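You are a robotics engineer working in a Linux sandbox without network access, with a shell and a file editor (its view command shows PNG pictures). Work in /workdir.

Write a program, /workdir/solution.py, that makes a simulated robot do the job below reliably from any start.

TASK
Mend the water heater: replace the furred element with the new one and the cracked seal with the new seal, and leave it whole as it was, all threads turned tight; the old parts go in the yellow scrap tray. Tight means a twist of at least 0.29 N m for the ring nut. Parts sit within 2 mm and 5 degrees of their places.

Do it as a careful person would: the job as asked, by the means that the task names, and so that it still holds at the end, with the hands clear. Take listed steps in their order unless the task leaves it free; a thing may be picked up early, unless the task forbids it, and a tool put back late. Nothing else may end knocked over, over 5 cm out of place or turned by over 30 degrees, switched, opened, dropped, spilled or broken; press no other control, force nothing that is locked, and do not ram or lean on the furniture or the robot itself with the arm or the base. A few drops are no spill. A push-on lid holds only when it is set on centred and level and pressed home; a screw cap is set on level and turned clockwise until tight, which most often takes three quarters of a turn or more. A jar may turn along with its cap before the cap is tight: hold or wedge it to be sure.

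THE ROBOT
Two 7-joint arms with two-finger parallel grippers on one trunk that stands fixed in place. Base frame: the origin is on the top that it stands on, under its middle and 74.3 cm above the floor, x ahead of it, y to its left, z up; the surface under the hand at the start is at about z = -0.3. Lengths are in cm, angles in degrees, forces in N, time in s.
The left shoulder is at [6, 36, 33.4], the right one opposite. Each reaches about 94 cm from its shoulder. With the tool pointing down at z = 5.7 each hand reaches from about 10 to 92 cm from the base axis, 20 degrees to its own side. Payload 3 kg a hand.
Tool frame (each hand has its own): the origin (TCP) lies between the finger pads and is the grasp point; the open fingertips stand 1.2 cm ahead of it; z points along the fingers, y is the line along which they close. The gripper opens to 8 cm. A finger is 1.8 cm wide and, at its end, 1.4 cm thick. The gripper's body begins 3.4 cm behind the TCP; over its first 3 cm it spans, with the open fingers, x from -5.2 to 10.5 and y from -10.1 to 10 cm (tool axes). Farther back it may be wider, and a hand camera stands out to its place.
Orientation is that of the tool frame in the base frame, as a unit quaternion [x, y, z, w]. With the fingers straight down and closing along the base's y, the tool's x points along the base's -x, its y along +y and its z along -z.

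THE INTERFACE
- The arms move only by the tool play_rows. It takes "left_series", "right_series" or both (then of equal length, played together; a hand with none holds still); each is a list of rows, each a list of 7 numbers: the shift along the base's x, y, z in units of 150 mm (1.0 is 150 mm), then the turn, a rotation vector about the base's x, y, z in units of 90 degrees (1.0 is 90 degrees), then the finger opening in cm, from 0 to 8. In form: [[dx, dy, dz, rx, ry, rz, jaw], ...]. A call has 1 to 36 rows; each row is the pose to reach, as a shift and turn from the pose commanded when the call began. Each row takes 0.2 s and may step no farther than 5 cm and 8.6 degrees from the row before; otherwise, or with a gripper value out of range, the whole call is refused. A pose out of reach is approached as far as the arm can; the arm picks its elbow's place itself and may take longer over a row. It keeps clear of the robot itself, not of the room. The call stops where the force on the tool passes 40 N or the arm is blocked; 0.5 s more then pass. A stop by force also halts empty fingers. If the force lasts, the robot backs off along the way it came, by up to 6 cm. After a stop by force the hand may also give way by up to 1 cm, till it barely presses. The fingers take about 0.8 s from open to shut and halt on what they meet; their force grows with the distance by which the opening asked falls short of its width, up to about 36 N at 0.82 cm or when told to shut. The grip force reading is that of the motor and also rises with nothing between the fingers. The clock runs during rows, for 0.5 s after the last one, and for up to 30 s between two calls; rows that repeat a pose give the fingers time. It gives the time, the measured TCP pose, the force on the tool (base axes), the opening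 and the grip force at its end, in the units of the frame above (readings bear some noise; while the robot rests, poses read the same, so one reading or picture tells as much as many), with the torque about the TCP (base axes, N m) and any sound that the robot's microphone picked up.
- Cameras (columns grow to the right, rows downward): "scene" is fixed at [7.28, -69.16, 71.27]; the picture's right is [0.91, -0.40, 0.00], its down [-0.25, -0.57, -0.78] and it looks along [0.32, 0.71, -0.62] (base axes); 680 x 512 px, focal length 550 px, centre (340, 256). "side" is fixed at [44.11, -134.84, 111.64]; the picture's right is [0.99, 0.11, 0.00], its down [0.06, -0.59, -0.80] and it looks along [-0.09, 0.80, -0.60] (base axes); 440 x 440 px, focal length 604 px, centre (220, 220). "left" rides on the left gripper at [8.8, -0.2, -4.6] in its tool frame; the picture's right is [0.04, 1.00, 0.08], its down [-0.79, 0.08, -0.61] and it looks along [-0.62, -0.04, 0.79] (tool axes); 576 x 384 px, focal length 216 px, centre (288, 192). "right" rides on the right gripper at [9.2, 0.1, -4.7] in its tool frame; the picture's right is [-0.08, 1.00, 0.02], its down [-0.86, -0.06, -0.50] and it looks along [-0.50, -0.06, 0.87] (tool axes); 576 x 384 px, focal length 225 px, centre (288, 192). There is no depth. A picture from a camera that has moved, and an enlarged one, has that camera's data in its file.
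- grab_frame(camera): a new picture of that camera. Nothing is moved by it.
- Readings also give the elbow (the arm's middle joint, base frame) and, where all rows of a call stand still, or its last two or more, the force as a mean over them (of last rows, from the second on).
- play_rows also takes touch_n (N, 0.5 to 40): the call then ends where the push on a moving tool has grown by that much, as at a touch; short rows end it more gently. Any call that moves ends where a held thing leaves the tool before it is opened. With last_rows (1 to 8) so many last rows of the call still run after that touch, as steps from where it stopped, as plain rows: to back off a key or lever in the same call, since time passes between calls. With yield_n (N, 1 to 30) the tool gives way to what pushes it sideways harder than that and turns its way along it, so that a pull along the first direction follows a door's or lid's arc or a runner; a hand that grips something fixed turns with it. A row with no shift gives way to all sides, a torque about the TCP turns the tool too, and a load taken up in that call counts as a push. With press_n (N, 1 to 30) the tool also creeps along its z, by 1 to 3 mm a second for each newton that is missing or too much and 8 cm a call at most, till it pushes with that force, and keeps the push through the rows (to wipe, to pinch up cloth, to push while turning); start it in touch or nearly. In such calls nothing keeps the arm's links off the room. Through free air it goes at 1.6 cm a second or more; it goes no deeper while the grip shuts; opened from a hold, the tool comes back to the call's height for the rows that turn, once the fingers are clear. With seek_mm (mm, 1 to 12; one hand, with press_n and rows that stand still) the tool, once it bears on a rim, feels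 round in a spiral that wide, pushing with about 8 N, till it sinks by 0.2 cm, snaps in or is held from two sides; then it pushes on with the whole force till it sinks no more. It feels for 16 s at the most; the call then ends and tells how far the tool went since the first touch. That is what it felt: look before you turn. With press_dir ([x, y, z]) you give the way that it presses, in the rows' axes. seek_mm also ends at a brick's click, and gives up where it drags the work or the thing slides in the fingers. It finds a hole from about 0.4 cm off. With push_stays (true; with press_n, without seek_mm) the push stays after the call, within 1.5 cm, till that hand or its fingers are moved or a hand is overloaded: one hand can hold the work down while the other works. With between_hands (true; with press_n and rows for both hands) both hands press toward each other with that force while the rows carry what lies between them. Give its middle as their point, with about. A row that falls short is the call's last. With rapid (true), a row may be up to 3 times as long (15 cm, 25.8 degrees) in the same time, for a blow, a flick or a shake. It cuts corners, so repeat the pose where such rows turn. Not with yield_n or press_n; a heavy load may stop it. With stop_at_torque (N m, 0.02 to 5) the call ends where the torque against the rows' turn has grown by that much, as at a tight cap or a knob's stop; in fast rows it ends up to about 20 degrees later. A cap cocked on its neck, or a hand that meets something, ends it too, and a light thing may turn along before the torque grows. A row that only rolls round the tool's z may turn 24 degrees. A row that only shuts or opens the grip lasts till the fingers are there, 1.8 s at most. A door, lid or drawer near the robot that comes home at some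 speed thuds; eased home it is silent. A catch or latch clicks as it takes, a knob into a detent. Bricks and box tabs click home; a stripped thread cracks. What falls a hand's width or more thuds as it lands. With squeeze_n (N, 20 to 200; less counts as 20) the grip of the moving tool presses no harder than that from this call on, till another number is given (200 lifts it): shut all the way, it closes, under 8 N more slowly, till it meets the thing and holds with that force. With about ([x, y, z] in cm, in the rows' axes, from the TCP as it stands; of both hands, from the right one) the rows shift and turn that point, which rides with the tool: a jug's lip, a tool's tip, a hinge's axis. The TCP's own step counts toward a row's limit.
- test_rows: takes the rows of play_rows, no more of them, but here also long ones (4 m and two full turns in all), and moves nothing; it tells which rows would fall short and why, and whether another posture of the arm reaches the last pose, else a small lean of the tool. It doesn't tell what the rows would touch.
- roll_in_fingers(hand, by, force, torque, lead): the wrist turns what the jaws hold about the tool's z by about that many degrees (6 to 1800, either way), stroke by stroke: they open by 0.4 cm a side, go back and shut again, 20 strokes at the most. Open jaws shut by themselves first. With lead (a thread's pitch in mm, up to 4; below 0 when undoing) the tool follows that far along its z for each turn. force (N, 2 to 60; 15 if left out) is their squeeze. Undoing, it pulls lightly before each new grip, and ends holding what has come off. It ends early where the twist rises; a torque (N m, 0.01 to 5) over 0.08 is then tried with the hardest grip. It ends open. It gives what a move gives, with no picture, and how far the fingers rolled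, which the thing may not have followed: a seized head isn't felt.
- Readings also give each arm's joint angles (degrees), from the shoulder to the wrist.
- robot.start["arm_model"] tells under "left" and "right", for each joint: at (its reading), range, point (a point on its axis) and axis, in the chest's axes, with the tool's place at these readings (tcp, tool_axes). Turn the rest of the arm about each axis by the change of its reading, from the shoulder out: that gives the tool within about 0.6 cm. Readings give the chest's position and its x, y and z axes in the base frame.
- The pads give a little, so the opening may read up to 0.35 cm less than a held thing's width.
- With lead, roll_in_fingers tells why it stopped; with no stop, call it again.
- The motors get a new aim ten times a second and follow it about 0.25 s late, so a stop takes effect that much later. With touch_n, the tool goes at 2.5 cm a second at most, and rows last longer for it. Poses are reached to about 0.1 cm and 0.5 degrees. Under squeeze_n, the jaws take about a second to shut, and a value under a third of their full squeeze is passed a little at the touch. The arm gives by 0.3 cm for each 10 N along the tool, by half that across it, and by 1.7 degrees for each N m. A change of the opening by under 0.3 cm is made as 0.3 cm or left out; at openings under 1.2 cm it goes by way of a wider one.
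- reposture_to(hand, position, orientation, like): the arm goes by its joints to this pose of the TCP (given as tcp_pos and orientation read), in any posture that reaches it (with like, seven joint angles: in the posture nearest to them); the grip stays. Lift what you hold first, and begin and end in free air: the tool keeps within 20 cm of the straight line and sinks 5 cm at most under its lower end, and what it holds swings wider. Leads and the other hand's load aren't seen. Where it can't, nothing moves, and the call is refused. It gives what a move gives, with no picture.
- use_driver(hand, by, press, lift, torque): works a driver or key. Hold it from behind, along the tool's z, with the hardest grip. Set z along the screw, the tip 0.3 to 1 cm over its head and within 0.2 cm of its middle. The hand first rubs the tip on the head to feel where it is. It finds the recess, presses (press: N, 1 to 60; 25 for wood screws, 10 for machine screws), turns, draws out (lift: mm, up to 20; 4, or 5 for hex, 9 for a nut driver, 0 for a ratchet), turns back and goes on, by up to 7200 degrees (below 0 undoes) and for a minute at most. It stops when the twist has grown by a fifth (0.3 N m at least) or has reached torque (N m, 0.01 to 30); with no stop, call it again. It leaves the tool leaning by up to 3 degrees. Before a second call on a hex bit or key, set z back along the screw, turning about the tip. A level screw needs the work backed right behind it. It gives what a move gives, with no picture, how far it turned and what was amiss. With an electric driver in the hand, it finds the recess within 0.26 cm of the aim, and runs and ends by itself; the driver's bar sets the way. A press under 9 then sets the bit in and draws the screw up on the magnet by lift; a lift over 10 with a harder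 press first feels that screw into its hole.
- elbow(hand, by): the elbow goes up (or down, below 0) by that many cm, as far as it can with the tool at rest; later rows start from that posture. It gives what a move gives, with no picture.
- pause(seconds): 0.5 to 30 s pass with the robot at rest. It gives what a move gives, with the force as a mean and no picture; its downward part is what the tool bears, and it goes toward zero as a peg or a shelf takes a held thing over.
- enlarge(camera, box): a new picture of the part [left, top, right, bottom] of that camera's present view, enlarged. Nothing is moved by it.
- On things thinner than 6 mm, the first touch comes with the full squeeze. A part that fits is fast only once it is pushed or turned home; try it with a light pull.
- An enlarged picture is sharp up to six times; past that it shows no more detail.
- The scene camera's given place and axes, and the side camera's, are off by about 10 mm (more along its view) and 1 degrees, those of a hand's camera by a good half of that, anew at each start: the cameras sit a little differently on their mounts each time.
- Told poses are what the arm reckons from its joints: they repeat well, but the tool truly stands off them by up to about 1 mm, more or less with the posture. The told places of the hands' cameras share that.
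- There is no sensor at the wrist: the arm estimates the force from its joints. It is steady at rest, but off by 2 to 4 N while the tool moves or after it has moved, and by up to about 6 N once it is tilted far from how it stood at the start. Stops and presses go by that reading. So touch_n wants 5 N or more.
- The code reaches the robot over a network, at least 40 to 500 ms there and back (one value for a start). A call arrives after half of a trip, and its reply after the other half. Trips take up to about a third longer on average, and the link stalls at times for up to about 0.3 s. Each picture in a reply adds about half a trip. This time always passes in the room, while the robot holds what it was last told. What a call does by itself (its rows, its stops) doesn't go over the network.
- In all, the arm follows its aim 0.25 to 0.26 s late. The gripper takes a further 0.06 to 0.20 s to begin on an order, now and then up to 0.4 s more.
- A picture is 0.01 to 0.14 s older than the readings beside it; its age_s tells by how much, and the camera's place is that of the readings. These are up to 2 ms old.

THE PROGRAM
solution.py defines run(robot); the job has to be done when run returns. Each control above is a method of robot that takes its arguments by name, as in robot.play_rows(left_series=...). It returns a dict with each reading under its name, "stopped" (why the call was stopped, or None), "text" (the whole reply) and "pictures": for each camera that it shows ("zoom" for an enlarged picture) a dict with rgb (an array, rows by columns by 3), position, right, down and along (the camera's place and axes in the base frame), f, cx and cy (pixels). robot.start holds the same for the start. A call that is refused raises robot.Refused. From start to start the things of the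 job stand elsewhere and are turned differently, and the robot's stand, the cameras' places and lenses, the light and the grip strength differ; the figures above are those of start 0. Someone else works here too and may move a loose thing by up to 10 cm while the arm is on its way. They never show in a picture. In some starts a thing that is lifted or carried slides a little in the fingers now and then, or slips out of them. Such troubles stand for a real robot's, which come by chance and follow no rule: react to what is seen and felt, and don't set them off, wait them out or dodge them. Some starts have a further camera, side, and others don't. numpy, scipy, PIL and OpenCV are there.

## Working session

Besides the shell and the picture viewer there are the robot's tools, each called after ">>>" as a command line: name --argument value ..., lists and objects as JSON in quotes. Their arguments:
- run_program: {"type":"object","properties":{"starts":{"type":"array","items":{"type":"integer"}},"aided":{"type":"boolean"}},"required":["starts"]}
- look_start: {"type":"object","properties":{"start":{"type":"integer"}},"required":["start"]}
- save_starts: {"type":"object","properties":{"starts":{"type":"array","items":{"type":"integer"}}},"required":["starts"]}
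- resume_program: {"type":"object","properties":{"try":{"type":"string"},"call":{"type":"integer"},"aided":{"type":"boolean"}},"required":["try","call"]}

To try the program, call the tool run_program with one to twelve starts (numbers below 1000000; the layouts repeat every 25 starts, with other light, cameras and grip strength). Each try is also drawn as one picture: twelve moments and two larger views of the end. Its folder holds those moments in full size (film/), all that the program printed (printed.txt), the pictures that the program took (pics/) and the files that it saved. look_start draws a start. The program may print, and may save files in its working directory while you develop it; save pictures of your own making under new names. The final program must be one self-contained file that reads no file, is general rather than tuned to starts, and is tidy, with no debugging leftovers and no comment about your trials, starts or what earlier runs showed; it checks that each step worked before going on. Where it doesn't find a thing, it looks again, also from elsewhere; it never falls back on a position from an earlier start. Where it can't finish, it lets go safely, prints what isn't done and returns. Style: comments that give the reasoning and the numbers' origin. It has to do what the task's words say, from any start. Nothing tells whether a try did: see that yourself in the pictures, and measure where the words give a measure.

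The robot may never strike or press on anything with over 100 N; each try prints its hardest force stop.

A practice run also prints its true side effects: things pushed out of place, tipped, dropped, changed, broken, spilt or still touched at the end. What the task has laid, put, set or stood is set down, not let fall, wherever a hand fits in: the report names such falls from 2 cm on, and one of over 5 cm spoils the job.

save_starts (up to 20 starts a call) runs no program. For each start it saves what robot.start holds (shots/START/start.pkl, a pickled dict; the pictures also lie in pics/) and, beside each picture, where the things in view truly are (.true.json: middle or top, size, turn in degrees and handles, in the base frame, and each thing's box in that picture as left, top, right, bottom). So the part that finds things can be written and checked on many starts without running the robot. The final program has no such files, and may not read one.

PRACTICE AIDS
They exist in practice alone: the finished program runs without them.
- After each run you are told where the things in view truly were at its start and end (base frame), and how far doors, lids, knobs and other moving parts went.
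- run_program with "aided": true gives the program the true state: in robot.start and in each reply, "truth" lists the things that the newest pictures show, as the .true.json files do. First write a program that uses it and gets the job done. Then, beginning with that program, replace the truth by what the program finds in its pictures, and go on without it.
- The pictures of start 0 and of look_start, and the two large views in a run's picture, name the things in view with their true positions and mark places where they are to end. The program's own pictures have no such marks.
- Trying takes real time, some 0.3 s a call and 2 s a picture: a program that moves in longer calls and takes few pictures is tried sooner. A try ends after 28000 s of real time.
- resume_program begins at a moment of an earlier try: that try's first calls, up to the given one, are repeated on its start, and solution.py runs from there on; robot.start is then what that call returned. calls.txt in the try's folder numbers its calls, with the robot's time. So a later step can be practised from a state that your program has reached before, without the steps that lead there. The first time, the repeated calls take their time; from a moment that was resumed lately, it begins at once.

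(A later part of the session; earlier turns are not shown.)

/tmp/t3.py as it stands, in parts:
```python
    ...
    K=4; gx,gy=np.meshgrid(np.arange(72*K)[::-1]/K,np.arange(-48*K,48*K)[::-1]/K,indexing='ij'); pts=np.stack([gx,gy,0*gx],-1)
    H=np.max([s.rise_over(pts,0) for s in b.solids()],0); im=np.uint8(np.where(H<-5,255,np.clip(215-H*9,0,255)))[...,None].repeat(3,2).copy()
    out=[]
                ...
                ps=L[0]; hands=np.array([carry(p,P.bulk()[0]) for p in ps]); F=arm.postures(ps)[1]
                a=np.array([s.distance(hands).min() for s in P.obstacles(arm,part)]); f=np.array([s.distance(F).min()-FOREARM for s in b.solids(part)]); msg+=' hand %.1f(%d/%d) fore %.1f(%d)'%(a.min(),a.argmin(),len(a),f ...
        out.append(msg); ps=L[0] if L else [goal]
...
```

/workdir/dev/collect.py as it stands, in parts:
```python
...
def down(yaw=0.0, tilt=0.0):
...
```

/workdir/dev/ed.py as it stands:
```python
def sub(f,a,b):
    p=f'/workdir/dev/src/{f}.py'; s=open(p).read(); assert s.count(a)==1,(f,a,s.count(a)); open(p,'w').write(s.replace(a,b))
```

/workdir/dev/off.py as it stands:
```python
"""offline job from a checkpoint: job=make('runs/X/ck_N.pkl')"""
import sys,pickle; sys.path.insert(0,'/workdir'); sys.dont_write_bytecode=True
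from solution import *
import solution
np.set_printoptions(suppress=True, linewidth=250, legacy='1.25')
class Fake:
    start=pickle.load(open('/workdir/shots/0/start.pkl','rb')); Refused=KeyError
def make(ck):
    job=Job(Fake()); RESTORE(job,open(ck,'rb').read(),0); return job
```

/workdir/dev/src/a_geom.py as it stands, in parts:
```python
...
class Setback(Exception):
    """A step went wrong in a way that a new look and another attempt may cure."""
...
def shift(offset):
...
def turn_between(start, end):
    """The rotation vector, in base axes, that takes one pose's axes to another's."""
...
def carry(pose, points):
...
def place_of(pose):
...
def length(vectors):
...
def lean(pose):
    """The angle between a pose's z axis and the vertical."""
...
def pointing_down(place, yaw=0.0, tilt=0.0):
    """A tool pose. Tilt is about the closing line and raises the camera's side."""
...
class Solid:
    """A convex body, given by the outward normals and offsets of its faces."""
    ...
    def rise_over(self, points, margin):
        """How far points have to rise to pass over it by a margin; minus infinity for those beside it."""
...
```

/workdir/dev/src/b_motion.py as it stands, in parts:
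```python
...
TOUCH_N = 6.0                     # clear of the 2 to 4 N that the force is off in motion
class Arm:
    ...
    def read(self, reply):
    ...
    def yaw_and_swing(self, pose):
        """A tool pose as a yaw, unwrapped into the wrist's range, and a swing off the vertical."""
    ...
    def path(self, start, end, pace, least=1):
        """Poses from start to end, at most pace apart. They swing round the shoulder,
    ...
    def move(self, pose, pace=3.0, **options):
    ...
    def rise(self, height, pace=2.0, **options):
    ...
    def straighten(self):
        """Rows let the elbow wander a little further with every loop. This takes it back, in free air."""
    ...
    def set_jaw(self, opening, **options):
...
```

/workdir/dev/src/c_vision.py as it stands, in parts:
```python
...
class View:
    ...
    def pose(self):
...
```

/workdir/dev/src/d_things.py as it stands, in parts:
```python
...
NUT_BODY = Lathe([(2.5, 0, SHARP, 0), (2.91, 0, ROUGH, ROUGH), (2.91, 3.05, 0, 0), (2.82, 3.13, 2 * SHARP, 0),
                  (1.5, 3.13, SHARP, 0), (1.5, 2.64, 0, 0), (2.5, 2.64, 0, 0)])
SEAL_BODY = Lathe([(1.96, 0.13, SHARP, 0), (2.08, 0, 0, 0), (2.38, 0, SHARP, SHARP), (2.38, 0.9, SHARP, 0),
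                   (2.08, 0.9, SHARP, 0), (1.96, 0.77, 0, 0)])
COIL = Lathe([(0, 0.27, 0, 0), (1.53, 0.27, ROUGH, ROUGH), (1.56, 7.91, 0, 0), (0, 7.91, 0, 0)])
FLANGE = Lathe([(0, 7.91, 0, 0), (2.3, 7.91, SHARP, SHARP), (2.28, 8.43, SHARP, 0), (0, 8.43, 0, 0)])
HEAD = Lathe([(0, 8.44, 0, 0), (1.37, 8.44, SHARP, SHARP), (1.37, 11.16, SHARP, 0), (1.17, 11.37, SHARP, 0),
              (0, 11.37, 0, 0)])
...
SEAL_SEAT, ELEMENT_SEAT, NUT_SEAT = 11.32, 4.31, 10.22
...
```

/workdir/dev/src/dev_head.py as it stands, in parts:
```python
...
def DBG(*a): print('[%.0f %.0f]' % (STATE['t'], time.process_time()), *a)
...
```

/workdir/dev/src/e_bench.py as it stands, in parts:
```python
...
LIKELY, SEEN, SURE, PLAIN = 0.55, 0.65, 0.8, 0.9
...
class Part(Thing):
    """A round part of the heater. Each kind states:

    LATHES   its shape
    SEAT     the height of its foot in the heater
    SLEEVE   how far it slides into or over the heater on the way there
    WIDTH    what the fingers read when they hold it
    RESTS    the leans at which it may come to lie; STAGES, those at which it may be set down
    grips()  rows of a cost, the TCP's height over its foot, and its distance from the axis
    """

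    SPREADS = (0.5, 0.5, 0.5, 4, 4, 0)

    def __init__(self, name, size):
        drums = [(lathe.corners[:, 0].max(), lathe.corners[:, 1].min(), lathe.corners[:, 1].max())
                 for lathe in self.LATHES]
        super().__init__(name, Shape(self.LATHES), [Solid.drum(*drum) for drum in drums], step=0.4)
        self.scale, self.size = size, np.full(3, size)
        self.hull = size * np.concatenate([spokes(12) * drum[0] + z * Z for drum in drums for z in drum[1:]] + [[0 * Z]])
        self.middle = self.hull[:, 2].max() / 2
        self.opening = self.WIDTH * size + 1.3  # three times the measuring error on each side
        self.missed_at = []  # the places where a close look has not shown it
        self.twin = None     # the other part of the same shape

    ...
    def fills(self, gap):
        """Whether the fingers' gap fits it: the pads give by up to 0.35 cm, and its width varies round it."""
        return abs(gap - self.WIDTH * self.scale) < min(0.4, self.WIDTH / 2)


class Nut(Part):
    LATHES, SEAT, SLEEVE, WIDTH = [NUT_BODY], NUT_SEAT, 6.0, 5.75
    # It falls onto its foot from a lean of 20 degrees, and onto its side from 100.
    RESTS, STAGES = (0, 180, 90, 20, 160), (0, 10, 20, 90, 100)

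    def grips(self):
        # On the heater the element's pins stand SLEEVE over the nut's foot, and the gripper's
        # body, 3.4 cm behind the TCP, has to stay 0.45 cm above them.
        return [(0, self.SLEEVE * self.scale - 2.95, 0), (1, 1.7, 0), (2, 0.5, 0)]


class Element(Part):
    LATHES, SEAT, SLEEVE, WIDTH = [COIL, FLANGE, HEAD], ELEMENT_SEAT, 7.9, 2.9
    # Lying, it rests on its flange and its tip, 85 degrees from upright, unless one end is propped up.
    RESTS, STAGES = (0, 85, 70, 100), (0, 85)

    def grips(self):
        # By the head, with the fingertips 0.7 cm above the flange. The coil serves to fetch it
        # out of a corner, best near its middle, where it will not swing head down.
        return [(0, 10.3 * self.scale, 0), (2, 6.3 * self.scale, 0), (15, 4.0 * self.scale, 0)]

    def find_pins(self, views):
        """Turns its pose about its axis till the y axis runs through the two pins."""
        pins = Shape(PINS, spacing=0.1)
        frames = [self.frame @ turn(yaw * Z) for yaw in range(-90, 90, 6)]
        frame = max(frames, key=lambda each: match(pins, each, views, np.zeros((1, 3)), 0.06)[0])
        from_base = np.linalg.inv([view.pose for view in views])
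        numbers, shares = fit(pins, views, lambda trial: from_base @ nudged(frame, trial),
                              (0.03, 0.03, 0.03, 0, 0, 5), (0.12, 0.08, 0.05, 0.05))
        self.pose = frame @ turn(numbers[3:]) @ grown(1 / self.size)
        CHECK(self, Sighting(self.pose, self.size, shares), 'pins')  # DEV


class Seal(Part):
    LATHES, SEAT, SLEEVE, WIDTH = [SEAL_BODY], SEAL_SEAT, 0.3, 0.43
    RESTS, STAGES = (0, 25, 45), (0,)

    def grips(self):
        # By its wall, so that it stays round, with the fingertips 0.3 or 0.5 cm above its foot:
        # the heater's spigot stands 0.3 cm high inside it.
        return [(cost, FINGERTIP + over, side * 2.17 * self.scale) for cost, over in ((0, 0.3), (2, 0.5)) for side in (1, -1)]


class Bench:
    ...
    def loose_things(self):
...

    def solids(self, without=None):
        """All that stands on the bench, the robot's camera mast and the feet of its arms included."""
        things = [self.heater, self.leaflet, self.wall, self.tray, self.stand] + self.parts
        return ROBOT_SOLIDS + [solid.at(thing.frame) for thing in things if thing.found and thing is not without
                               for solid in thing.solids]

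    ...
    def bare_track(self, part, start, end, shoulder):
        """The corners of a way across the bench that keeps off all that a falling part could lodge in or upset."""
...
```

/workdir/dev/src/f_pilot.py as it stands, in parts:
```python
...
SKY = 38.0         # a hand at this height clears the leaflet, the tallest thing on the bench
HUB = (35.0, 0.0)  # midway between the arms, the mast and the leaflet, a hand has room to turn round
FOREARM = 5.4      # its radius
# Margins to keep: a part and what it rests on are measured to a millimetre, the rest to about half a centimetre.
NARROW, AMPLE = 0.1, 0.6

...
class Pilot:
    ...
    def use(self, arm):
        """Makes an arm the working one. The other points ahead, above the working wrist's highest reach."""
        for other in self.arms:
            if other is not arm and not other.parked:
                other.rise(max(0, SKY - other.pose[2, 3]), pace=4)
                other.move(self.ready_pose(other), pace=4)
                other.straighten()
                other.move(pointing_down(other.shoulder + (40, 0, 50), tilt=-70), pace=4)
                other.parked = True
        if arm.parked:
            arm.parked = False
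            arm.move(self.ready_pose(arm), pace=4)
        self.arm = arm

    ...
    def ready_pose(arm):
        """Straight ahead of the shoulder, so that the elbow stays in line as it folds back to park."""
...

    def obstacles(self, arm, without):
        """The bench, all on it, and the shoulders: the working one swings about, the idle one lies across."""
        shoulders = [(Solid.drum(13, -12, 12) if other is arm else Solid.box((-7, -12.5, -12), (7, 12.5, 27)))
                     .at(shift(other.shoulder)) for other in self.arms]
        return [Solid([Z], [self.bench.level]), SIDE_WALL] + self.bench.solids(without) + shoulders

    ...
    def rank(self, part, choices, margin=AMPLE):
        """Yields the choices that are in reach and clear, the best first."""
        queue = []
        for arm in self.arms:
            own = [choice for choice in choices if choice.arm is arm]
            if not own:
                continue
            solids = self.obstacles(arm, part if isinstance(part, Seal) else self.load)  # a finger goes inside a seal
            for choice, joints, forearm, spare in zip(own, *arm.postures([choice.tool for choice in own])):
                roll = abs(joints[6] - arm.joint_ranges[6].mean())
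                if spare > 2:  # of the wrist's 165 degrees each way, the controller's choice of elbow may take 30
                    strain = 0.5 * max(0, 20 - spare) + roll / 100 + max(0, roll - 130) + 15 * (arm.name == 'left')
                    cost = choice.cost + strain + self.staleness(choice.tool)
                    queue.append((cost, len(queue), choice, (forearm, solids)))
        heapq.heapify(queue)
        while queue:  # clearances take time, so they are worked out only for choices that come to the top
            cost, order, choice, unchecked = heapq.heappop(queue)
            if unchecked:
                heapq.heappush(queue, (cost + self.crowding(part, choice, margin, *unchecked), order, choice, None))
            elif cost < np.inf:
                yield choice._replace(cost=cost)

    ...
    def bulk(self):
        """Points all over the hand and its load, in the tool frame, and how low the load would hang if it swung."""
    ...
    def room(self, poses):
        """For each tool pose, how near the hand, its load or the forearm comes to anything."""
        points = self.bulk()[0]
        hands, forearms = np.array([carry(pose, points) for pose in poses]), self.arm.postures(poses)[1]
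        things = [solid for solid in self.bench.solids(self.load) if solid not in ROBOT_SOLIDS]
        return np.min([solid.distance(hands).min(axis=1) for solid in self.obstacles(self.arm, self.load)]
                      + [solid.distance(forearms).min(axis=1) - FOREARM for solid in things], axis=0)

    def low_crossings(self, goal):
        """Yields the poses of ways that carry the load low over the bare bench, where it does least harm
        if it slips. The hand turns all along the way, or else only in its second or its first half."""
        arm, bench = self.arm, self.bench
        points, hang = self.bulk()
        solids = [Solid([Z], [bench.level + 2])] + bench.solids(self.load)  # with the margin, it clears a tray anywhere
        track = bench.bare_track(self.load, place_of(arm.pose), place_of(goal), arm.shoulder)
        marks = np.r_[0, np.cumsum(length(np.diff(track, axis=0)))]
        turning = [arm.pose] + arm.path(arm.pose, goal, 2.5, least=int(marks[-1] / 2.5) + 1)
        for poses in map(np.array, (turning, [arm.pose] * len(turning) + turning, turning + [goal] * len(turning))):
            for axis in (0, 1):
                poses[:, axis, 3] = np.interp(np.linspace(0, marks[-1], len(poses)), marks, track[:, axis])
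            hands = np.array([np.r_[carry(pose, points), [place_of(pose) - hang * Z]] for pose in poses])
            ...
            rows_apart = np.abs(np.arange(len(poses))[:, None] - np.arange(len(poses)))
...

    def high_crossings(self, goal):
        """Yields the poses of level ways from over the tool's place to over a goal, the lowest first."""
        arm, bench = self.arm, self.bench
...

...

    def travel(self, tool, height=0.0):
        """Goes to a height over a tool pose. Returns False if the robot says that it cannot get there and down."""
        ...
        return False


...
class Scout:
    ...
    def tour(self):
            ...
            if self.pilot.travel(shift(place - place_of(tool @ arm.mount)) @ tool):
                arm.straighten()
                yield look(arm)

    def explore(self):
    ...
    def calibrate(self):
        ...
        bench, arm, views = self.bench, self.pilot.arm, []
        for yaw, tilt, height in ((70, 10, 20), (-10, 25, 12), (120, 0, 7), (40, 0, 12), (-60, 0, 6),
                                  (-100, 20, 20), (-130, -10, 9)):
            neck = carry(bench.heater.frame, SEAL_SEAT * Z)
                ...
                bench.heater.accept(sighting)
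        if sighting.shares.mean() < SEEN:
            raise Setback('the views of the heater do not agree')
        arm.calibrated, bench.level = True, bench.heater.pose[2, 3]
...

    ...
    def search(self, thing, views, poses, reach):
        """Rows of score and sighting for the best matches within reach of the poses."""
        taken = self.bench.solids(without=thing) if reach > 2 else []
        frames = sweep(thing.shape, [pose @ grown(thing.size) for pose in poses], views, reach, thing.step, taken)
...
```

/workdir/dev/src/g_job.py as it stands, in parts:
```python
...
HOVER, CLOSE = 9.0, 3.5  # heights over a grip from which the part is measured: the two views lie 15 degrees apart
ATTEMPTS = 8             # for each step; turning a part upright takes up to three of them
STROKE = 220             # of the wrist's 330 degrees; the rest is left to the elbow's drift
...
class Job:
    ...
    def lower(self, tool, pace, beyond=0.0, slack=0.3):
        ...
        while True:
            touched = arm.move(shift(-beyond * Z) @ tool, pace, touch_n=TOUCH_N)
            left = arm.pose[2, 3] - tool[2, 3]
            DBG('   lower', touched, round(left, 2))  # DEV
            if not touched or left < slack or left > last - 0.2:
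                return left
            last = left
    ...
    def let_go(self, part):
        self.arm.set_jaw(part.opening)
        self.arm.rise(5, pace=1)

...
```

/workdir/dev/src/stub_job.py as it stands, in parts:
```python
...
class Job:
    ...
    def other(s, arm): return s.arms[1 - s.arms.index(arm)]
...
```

View /workdir/runs/067_start175/film.png

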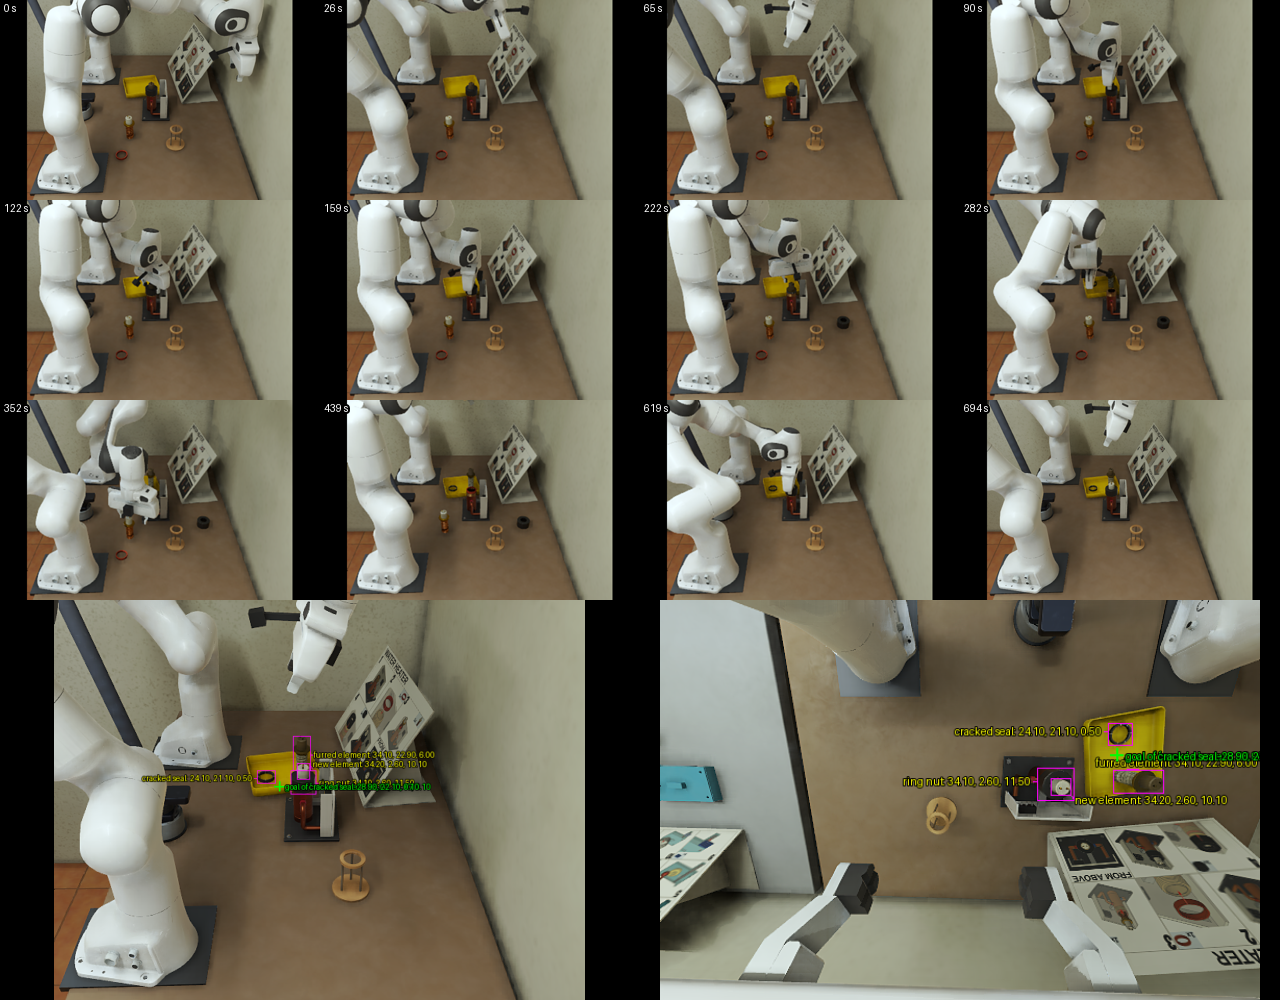

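```bash
cd /workdir; rm -f /tmp/m.png; python3 dev/lab2.py 3 520 067_start190:52,53,54,55,56,57,68,79,93 2>&1 | tail -3; cat dev/src/c_vision.py | sed -n 150,267p
```

```text
def look(arm, shape=None, frame=None, screens=()):
    """A new picture from a hand's camera, enlarged round a shape if one is given."""
    if shape is None:
        return View(arm, arm.robot.grab_frame(camera=arm.name)['pictures'][arm.name])
    lens = arm.robot.start['pictures'][arm.name]
    whole = np.array(lens['rgb'].shape[1::-1])
    to_camera = np.linalg.inv(arm.pose @ arm.mount @ arm.camera_error) @ frame
    points = carry(to_camera, shape.outline(place_of(np.linalg.inv(to_camera)))[0])
    points = np.r_[points + (1.2, 1.2, 0), points - (1.2, 1.2, 0)]  # it may not be quite where it is thought to be
    pixels = (lens['cx'], lens['cy']) + lens['f'] * points[:, :2] / np.maximum(points[:, 2:], 1)
    half = whole / 2 * np.clip((np.ptp(pixels, axis=0) / whole).max(), 1 / 5, 0.99)  # sharp up to six times
    middle = np.clip((pixels.min(axis=0) + pixels.max(axis=0)) / 2, half, whole - half)
    box = np.r_[middle - half, middle + half].astype(int).tolist()
    return View(arm, arm.robot.enlarge(camera=arm.name, box=box)['pictures']['zoom'], screens)


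def mostly(scores):
    """The mean of the views' scores, leaving out one view in three, which may be blocked."""
    return np.sort(scores, axis=0)[len(scores) // 3:].mean(axis=0)


def match(shape, frame, views, offsets, slack):
    """For each offset of a frame, how well the shape's edges lie on the views', from 0 to 1."""
    scores = []
    for view in views:
        from_base = np.linalg.inv(view.pose)
        _, points, normals, _ = view.trace(shape, from_base @ frame)
        stride = len(points) // 100 + 1
        points, normals = points[::stride], normals[::stride]
        x, y, depth = np.float32(points.T)[:, None] + np.float32(from_base[:3, :3] @ offsets.T)[..., None]
        spread = np.float32(view.focal) / np.maximum(depth, 0.5)
        pixels = x * spread + np.float32(view.centre[0]), y * spread + np.float32(view.centre[1])
        field = cv2.remap(view.edge_field(slack * float(spread.mean())), *pixels, cv2.INTER_NEAREST)
        doubled = (normals @ (1, 1j)) ** 2
        agreement = field.reshape(len(offsets), -1) @ np.float32(np.c_[doubled.real, doubled.imag]).ravel()
        seen = cv2.remap(view.free, *pixels, cv2.INTER_NEAREST).sum(axis=1)
        scores.append(agreement / np.maximum(seen, 0.6 * len(points)))
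    return mostly(scores)


def sweep(shape, frames, views, reach, step, taken=()):
    """Slides each frame over a level square, except into solids that are taken.
    Returns each one at its best place, the best first, without near repeats."""
    ticks = np.arange(-round(reach / step), round(reach / step) + 1) * step
    square = np.array([(x, y, 0) for x in ticks for y in ticks])
    found = []
    for frame in frames:
        offsets = square
        for solid in taken:
            if solid.distance(place_of(frame)) < 1.5 * reach:
                offsets = offsets[solid.distance(place_of(frame) + offsets + 0.8 * Z) > 0]
        if len(offsets):
            scores = match(shape, frame, views, offsets, step)
            found.append((scores.max(), shift(offsets[scores.argmax()]) @ frame))
    best = []
    for _, frame in sorted(found, key=lambda entry: -entry[0])[:100]:
        if all(length((frame - other)[:3, 3]) > 2 or length((frame - other)[:3, 1]) > 0.5 for other in best):
            best.append(frame)
    return best


class Sight:
    """The points of a shape's outline in one view, each paired with the likeliest edge within reach of it."""

    def __init__(self, view, shape, to_camera, reach):
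        own, points, normals, tolerances = view.trace(shape, to_camera)
        pixels, grain = view.pixels(points), np.maximum(points[:, 2], 1) / view.focal
        tolerances = np.hypot(tolerances, 0.5 * grain)
        offsets, strengths = view.nearest_edges(pixels, normals, np.maximum((reach + tolerances) / grain, 3))
        seen = view.at(view.free, pixels) > 0
        for screen in view.screens:
            seen &= ~screen.hides(place_of(view.pose), carry(view.pose, points), -0.1)
        self.view, self.count = view, len(own)
        self.own, self.edges = own[seen], (pixels + offsets[:, None] * normals)[seen]
        self.normals = (normals * grain[:, None])[seen]
        self.strengths, self.tolerances = strengths[seen], tolerances[seen]

    def misses(self, to_camera):
        return ((self.view.pixels(carry(to_camera, self.own)) - self.edges) * self.normals).sum(axis=1)

    def share(self, to_camera):
        """A glimpse proves little, so the share is never taken of less than half the outline."""
        found = (np.abs(self.misses(to_camera)) < 2 * self.tolerances) & (self.strengths > 0.35)
        return found.sum() / max(len(found), self.count / 2)


def fit(shape, views, to_cameras, spreads, reaches):
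    """Adjusts numbers, each expected within its spread of zero, till the outline lies on the edges.

    to_cameras(numbers) gives the shape's pose in each view's camera frame. Edges are sought anew within
    each of the reaches. Returns the numbers and, for each view, the share of the outline that found its edge.
    """
    steps = np.diag(spreads)[np.nonzero(spreads)]
    amounts = np.zeros(len(steps))
    for reach in reaches:
        sights = [Sight(view, shape, to_camera, reach) for view, to_camera in zip(views, to_cameras(amounts @ steps))]

        def misses(trial):
            return np.concatenate([sight.misses(pose) for sight, pose in zip(sights, to_cameras(trial @ steps))])

        miss = misses(amounts)
        rates = np.array([misses(amounts + 0.01 * one) - miss for one in np.eye(len(steps))]).T / 0.01
        strengths = np.concatenate([sight.strengths for sight in sights])
        scale = np.hypot(np.concatenate([sight.tolerances for sight in sights]), reach / 4)
        change = np.zeros(len(steps))
        for _ in range(4):
            # Stray edges fade out; neighbouring points err alike, so about eight count as one.
            weights = strengths / scale ** 2 / (1 + ((miss + rates @ change) / scale) ** 2) / 8
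            change = np.linalg.solve(rates.T * weights @ rates + np.eye(len(steps)), -rates.T * weights @ miss - amounts)
        amounts = amounts + change
    numbers = amounts @ steps
    return numbers, np.array([sight.share(pose) for sight, pose in zip(sights, to_cameras(numbers))])


def nudged(pose, numbers, pivot=0.0):
    """The pose shifted by numbers[:3], and turned by numbers[3:6] in its own axes about a point on its z axis."""
    return shift(numbers[:3]) @ pose @ shift(pivot * Z) @ turn(numbers[3:6]) @ shift(-pivot * Z)
```

View /tmp/m.png

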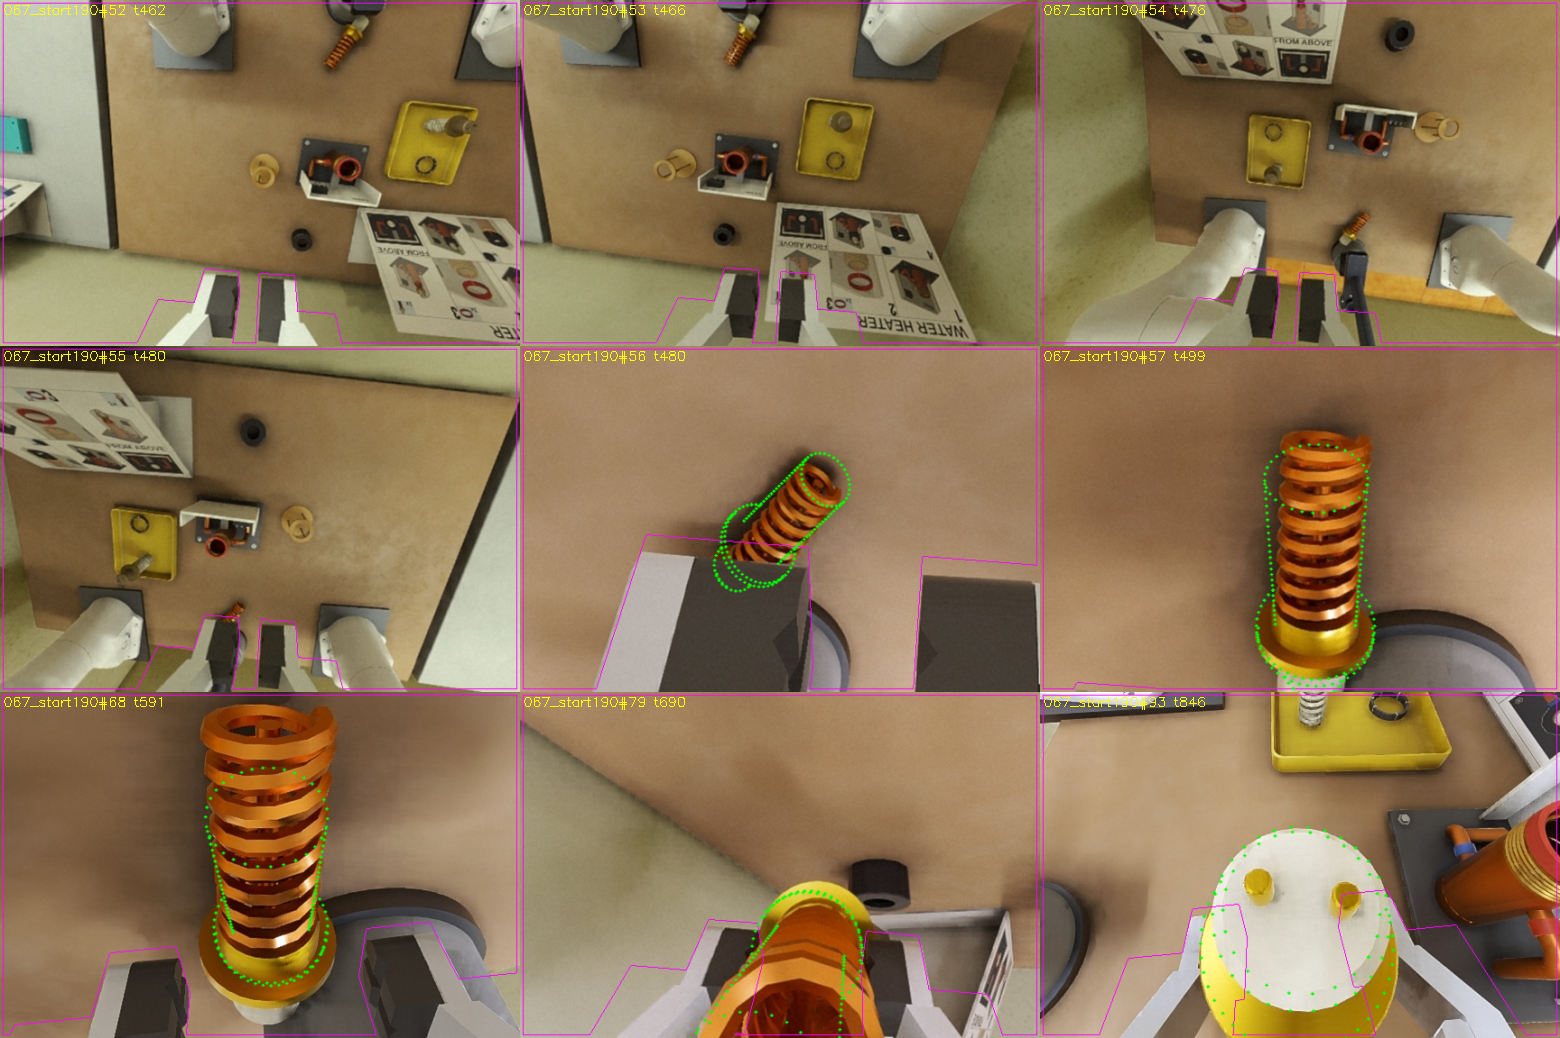

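```bash
cd /workdir; python3 - <<'E'
import sys; sys.path.insert(0,'dev')
from ed import sub
import re
# solids(*without)
sub('e_bench','def solids(self, without=None):','def solids(self, *without):')
sub('e_bench','thing.found and thing is not without','thing.found and thing not in without')
for f in ('e_bench','f_pilot'):
    p=f'dev/src/{f}.py'; s=open(p).read(); s=s.replace('solids(without=','solids('); open(p,'w').write(s)
for f in ('e_bench','f_pilot','g_job'):
    p=f'dev/src/{f}.py'; s=open(p).read()
    s=s.replace('def solids(self, *without)','def solids_but(self, *without)').replace('self.solids(part)','self.solids_but(part)').replace('bench.solids(','bench.solids_but(')
    open(p,'w').write(s)
sub('f_pilot','def obstacles(self, arm, without):','def obstacles(self, arm, without=None):')
sub('f_pilot','self.bench.solids_but(without) + shoulders','self.bench.solids_but(self.load, without) + shoulders')
sub('f_pilot','self.obstacles(arm, part if isinstance(part, Seal) else self.load)','self.obstacles(arm, part if isinstance(part, Seal) else None)')
sub('f_pilot','self.obstacles(self.arm, self.load)','self.obstacles(self.arm)')
sub('f_pilot','''                other.move(self.ready_pose(other), pace=4)
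                other.straighten()
''','''                other.straighten()
                other.move(self.ready_pose(other), pace=4)
                other.straighten()
''')
s=open('dev/src/f_pilot.py').read()
a=s.index('    def low_crossings'); b=s.index('    def travel')
s=s[:a]+'''    def through(self, stops, pace):
        """The poses of a way through some stops, the first included."""
        return stops[:1] + [pose for leg in zip(stops, stops[1:]) for pose in self.arm.path(*leg, pace)]

    def turnings(self, start, end):
        """Yields the stops of ways to turn the hand. One that leans sweeps less room if it stands up to turn round."""
        yield [start, end]
        if min(lean(start), lean(end)) < 155:
            yield [start, *(pointing_down(place_of(pose), self.arm.yaw_and_swing(pose)[0]) for pose in (start, end)), end]

    def low_crossings(self, goal):
        """Yields the poses of ways that carry the load low over the bare bench, where it does least harm
        if it slips. The hand turns all along the way, or else only in its second or its first half."""
        arm, bench = self.arm, self.bench
        points, hang = self.bulk()
        solids = [Solid([Z], [bench.level])] + bench.solids_but(self.load)
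        track = bench.bare_track(self.load, place_of(arm.pose), place_of(goal), arm.shoulder)
        marks = np.r_[0, np.cumsum(length(np.diff(track, axis=0)))]
        for span, stops in itertools.product(((0, 1), (-1, 1), (0, 2)), self.turnings(arm.pose, goal)):
            turning = np.array(self.through(stops, 0.3))  # finer than the rows, which are picked from it
            angles = np.r_[0, np.cumsum([length(turn_between(*pair)) for pair in zip(turning, turning[1:])])]
            shares = np.linspace(0, 1, int(max(marks[-1] / CARRY, np.ptp(span) * angles[-1] / 4)) + 2)
            poses = turning[np.searchsorted(angles, np.clip(np.interp(shares, (0, 1), span), 0, 1) * angles[-1])]
            for axis in (0, 1):
                poses[:, axis, 3] = np.interp(shares * marks[-1], marks, track[:, axis])
            hands = np.array([np.r_[carry(pose, points), [place_of(pose) - hang * Z]] for pose in poses])
            heights = poses[:, 2, 3] + np.max([solid.rise_over(hands, 2.5).max(axis=1) for solid in solids], axis=0)
            rows_apart = np.abs(np.arange(len(poses))[:, None] - np.arange(len(poses)))
            poses[:, 2, 3] = (heights - 3 * np.maximum(0, rows_apart - 1)).max(axis=1)  # a row early, 3 cm a row
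            if heights.max() < SKY:
                yield list(poses)
'''+s[s.index('\n    def high_crossings'):]
open('dev/src/f_pilot.py','w').write(s)
E
sed -n 1,139p dev/src/a_geom.py
```

```text
import contextlib
import functools
import heapq
import itertools
from collections import namedtuple

import cv2
import numpy as np
from scipy.sparse.csgraph import dijkstra
from scipy.spatial.transform import Rotation


class Setback(Exception):
    """A step went wrong in a way that a new look and another attempt may cure."""


class Overload(Setback):
    """The robot stopped a move because the force on the tool passed its limit."""


class GiveUp(Exception):
    """The job cannot be finished."""


# ----------------------------------------------------------------------------
# Geometry. Lengths are in cm and angles in degrees. A pose is a 4 x 4 matrix;
# a frame is a pose that also enlarges a thing's model to its true size.
# ----------------------------------------------------------------------------

X, Y, Z = np.eye(3)


def shift(offset):
    pose = np.eye(4)
    pose[:3, 3] = offset
    return pose


def turn(vector):
    """The turn about a vector by its length in degrees."""
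    pose = np.eye(4)
    pose[:3, :3] = Rotation.from_rotvec(vector, degrees=True).as_matrix()
    return pose


def grown(size):
    """The enlargement by one factor, or by one for each axis."""
    return np.diag(np.r_[np.ones(3) * size, 1])


def turn_between(start, end):
    """The rotation vector, in base axes, that takes one pose's axes to another's."""
    return Rotation.from_matrix(end[:3, :3] @ start[:3, :3].T).as_rotvec(degrees=True)


def carry(pose, points):
    return points @ pose[:3, :3].T + pose[:3, 3]


def place_of(pose):
    return pose[:3, 3].copy()


def length(vectors):
    return np.linalg.norm(vectors, axis=-1)


def unit(vectors):
    return vectors / np.maximum(length(vectors), 1e-9)[..., None]


def heading(vector):
    return np.degrees(np.arctan2(vector[1], vector[0]))


def lean(pose):
    """The angle between a pose's z axis and the vertical."""
    return np.degrees(np.arctan2(length(pose[:2, 2]), pose[2, 2]))


def wrap(angle, period=360):
    return (angle + period / 2) % period - period / 2


def pointing_down(place, yaw=0.0, tilt=0.0):
    """A tool pose. Tilt is about the closing line and raises the camera's side."""
    return shift(place) @ turn(yaw * Z) @ turn((180 + tilt) * Y)


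def box_points(low, high, spacing=1.5):
    """Points all over the faces of a box."""
    ticks = [np.linspace(a, b, int(np.ceil(abs(b - a) / spacing)) + 1) for a, b in zip(low, high)]
    points = np.array(list(itertools.product(*ticks)))
    return points[(np.isclose(points, low) | np.isclose(points, high)).any(axis=1)]


def spokes(count):
    """Unit vectors spread evenly round the z axis."""
    angles = np.arange(count) * 2 * np.pi / count
    return np.c_[np.cos(angles), np.sin(angles), np.zeros(count)]


class Solid:
    """A convex body, given by the outward normals and offsets of its faces."""

    def __init__(self, normals, offsets):
        self.normals, self.offsets = np.array(normals, float), np.array(offsets, float)

    @classmethod
    def box(cls, low, high):
        return cls(np.r_[-np.eye(3), np.eye(3)], np.r_[-np.array(low), high])

    @classmethod
    def drum(cls, radius, bottom, top):
        return cls(np.r_[spokes(16), [-Z, Z]], [radius] * 16 + [-bottom, top])

    def at(self, frame):
        normals = self.normals @ np.linalg.inv(frame[:3, :3])
        return Solid(unit(normals), (self.offsets + normals @ frame[:3, 3]) / length(normals))

    def distance(self, points):
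        """How far points lie outside; near corners it errs on the safe side."""
        return (points @ self.normals.T - self.offsets).max(axis=-1)

    def rise_over(self, points, margin):
        """How far points have to rise to pass over it by a margin; minus infinity for those beside it."""
        rates = np.where(np.abs(self.normals[:, 2]) < 1e-6, 1e-6, self.normals[:, 2])
        crossings = (self.offsets + margin - points @ self.normals.T) / rates
        leaves = crossings[..., rates > 0].min(axis=-1)
        return np.where(crossings[..., rates < 0].max(axis=-1, initial=-1e3) < leaves, leaves, -np.inf)

    def hides(self, eye, points, skin):
        """Which points the body, grown by skin, hides from an eye."""
        room = self.offsets + skin - self.normals @ eye
        rate = (points - eye) @ self.normals.T
        crossing = room / np.where(np.abs(rate) < 1e-9, 1e-9, rate)
        enters = np.where(rate < 0, crossing, 0).max(axis=1, initial=0)
        leaves = np.where(rate >= 0, crossing, 1).min(axis=1, initial=1)
        return enters < leaves
```

```bash
cd /workdir; python3 - <<'E'
import sys; sys.path.insert(0,'dev')
from ed import sub
s=open('dev/src/f_pilot.py').read()
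a=s.index('    def through'); b=s.index('    def travel')
s=s[:a]+'''    def through(self, stops, pace):
        """The poses of a way through some stops, the first included."""
        return stops[:1] + [pose for leg in zip(stops, stops[1:]) for pose in self.arm.path(*leg, pace)]

    def detours(self, start, end, turning_place=None):
        """Yields the stops of ways from one pose to another. A hand that leans far
        sweeps less room if it stands up to turn round, so that is tried too."""
        ends = [start, end]
        upright = [pointing_down(place_of(pose), self.arm.yaw_and_swing(pose)[0]) for pose in ends]
        for first, last in [ends, upright] if min(map(lean, ends)) < 155 else [ends]:
            between = [shift(turning_place - place_of(pose)) @ pose for pose in (first, last) if turning_place]
            yield [start, first, *between, last, end]

    def low_crossings(self, goal):
        """Yields the poses of ways that carry the load low over the bare bench, where it does least harm
        if it slips. The hand turns all along the way, or else only in its second or its first half."""
        arm, bench = self.arm, self.bench
        points, hang = self.bulk()
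        solids = [Solid([Z], [bench.level])] + bench.solids_but(self.load)
        track = bench.bare_track(self.load, place_of(arm.pose), place_of(goal), arm.shoulder)
        marks = np.r_[0, np.cumsum(length(np.diff(track, axis=0)))]
        directness = (length(track[-1] - track[0]) + 1) / (marks[-1] + 1)
        for (before, after), stops in itertools.product(((0, 0), (1, 0), (0, 1)), self.detours(arm.pose, goal)):
            turning = self.through(stops, CARRY * directness * (1 + before + after))
            poses = np.array([arm.pose] * len(turning) * before + turning + [goal] * len(turning) * after)
            for axis in (0, 1):
                poses[:, axis, 3] = np.interp(np.linspace(0, marks[-1], len(poses)), marks, track[:, axis])
            hands = np.array([np.r_[carry(pose, points), [place_of(pose) - hang * Z]] for pose in poses])
            heights = poses[:, 2, 3] + np.max([solid.rise_over(hands, 2.5).max(axis=1) for solid in solids], axis=0)
            rows_apart = np.abs(np.arange(len(poses))[:, None] - np.arange(len(poses)))
            poses[:, 2, 3] = (heights - 2.5 * np.maximum(0, rows_apart - 1)).max(axis=1)  # it climbs a row early
            if heights.max() < SKY:
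                yield list(poses)

    def high_crossings(self, goal):
        """Yields the poses of level ways from over the tool's place to over a goal, the lowest first."""
        arm, bench = self.arm, self.bench
        points, hang = self.bulk()
        hang = max(hang, *(pose[2, 3] - carry(pose, points)[:, 2].min() for pose in (arm.pose, goal)))
        # From the height of a standing element, which someone may have moved into the way, to over the leaflet.
        for by_hub, height in itertools.product((False, True), bench.level + hang + np.arange(14.5, 36, 3.5)):
            first, last = (shift(max(0, height - pose[2, 3]) * Z) @ pose for pose in (arm.pose, goal))
            for stops in self.detours(first, last, by_hub and (*HUB, max(first[2, 3], last[2, 3]))):
                yield self.through(stops, 2.5 if self.load else 4)

    def routes(self, goal):
        """Yields clear ways to a pose: straight up, across, and straight down. The cramped ones come last."""
        arm, cramped = self.arm, []
        if length((goal - arm.pose)[:2, 3]) < 2 and length(turn_between(arm.pose, goal)) < 10:
            yield arm.path(arm.pose, goal, 2.5)
        here, there = self.room([arm.pose, goal]) - 0.2  # no way can be roomier than its ends
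        keep_low = self.load and all(thing.found for thing in self.bench.loose_things())
        for across in itertools.chain(self.low_crossings(goal) if keep_low else (), self.high_crossings(goal)):
            route = arm.path(arm.pose, across[0], 2.5) + across[1:] + arm.path(across[-1], goal, 2.5)
            room = self.room(across[::2])
            lack = (np.maximum(0, np.clip(there, 0, 1.5) - room) ** 3).sum()
            if not lack:
                if self.load: DBG('   route', len(cramped), len(route), [np.round(place_of(p)).astype(int).tolist() for p in route[::len(route) // 7 + 1]])  # DEV
                yield route
            elif room.min() > min(0, here):
                cramped.append((lack, route))
        for cost, route in sorted(cramped, key=lambda entry: entry[0]): DBG('   cramped', round(cost, 1), [np.round(place_of(p)).astype(int).tolist() for p in route[::len(route) // 7 + 1]]); break  # DEV
        if not cramped: DBG('   no route', np.round(place_of(goal)), round(here, 1), round(there, 1))  # DEV
        yield from (route for _, route in sorted(cramped, key=lambda entry: entry[0]))

'''+s[b:]
s=s.replace('''FOREARM = 5.4      # its radius
''','''FOREARM = 5.4      # its radius
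CARRY = 1.5        # cm a row: a third of the speed at which an element that lands on its foot would topple
''')
open('dev/src/f_pilot.py','w').write(s)
sub('f_pilot','''(-60, 0, 6),
                                  (-100, 20, 20), (-130, -10, 9)):''','''(-60, 0, 6),
                                  (-130, -10, 9), (-100, 20, 20)):''')
sub('f_pilot','''        if sighting.shares.mean() < SEEN:
            raise Setback('the views''','''        arm.straighten()
        if sighting.shares.mean() < SEEN:
            raise Setback('the views''')
sub('g_job','ATTEMPTS = 8             # for each step; turning a part upright takes up to three of them','ATTEMPTS = 15            # for each step: fetching a fallen part and turning it upright may take five')
sub('g_job','''            touched = arm.move(shift(-beyond * Z) @ tool, pace, touch_n=TOUCH_N)
''','''            try:
                touched = arm.move(shift(-beyond * Z) @ tool, pace, touch_n=TOUCH_N)
            except Overload:  # a hard thing meeting another may jolt the reading past the limit at once
                touched = True
''')
sub('g_job','''        self.arm.set_jaw(part.opening)
        self.arm.rise(5, pace=1)''','''        self.arm.set_jaw(part.release)
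        self.arm.rise(5, pace=1)''')
sub('e_bench','''    WIDTH    what the fingers read when they hold it
''','''    WIDTH    what the fingers read when they hold it; GIRTH, what they may have to pass when they leave it
''')
sub('e_bench','''        self.opening = self.WIDTH * size + 1.3  # three times the measuring error on each side
''','''        # The open fingers leave three times the measuring error on each side.
        self.opening, self.release = self.WIDTH * size + 1.3, self.GIRTH * size + 1.3
''')
sub('e_bench','LATHES, SEAT, SLEEVE, WIDTH = [NUT_BODY], NUT_SEAT, 6.0, 5.75','LATHES, SEAT, SLEEVE, WIDTH, GIRTH = [NUT_BODY], NUT_SEAT, 6.0, 5.75, 5.75')
sub('e_bench','LATHES, SEAT, SLEEVE, WIDTH = [COIL, FLANGE, HEAD], ELEMENT_SEAT, 7.9, 2.9','LATHES, SEAT, SLEEVE, WIDTH, GIRTH = [COIL, FLANGE, HEAD], ELEMENT_SEAT, 7.9, 2.95, 4.6')
sub('e_bench','LATHES, SEAT, SLEEVE, WIDTH = [SEAL_BODY], SEAL_SEAT, 0.3, 0.43','LATHES, SEAT, SLEEVE, WIDTH, GIRTH = [SEAL_BODY], SEAL_SEAT, 0.3, 0.43, 0.43')
sub('e_bench','min(0.4, self.WIDTH / 2)','min(0.5, self.WIDTH / 2)')
E
grep -n "solids(" dev/src/*.py | grep -v stub; sed -i 's/b\.solids(/b.solids_but(/g; s/P.obstacles(arm,part)/P.obstacles(arm)/' /tmp/t3.py; python3 dev/build.py runs/067_start184/ck_187.pkl; grep -h "gap" runs/067*/log.txt | grep "\[25\]" | awk '{for(i=1;i<=NF;i++) if($i=="gap") print $(i+1)}' | sort -n | tr '\n' ' '
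```

```text
1773 lines
0.38 0.38 0.39 0.39 0.39 0.39 0.4 0.4 0.4 0.4 0.41 0.42 0.42 0.42 0.42 0.42 0.42 0.43 0.43 0.43 0.43 0.43 0.43 0.43 0.43 0.45 0.45 0.47 0.47 2.57 2.57 2.61 2.61 2.61 2.61 2.62 2.62 2.71 2.71 2.73 2.77 2.77 2.77 2.77 2.78 2.81 2.81 2.82 2.82 2.83 2.83 2.85 2.91 2.92 3.13 3.27 5.38 5.54 5.58 5.58 5.58 5.6 5.6 5.62 5.68 5.82 5.84 5.85 5.85 5.86 5.87 5.87 5.94 5.97 5.97 6.16 6.18 
```

>>> resume_program --try "067_start184" --call 187 --aided true

```text
start 184: the program ran to its end; ended at 678 s after 163 calls; force stops 0; side effects: none; picture: runs/068_start184/film.png
truly, at the start (base frame, cm): new seal middle [54.7, -8.6, 0.2], turned 173.0 degrees; new element middle [48.5, -21.2, 2.0], turned -121.0 degrees; ring nut middle [31.3, -7.5, 12.2], turned -84.0 degrees; furred element middle [31.3, -7.5, 10.7], turned -84.0 degrees; yellow scrap tray top [15.7, 17.4, 0.1], turned -86.0 degrees; leaflet middle [49.8, 29.8, 12.9], turned -93.0 degrees; element stand middle [31.3, -25.8, 4.4], turned -83.0 degrees
truly, at the end (base frame, cm): new element middle [31.3, -7.5, 10.7], turned -84.0 degrees; ring nut middle [31.3, -7.5, 12.2], turned -119.0 degrees; furred element middle [13.5, 12.2, 6.4], turned 74.0 degrees; cracked seal middle [20.9, 17.7, 0.6], turned -45.0 degrees; yellow scrap tray top [15.7, 17.4, 0.1], turned -86.0 degrees
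Trying again to screw the ring nut on tight: the ring nut is not where it was.
The heater is mended, and the old parts are in the tray.
[678 14] end elbow (37.4, 677.8) press None
```

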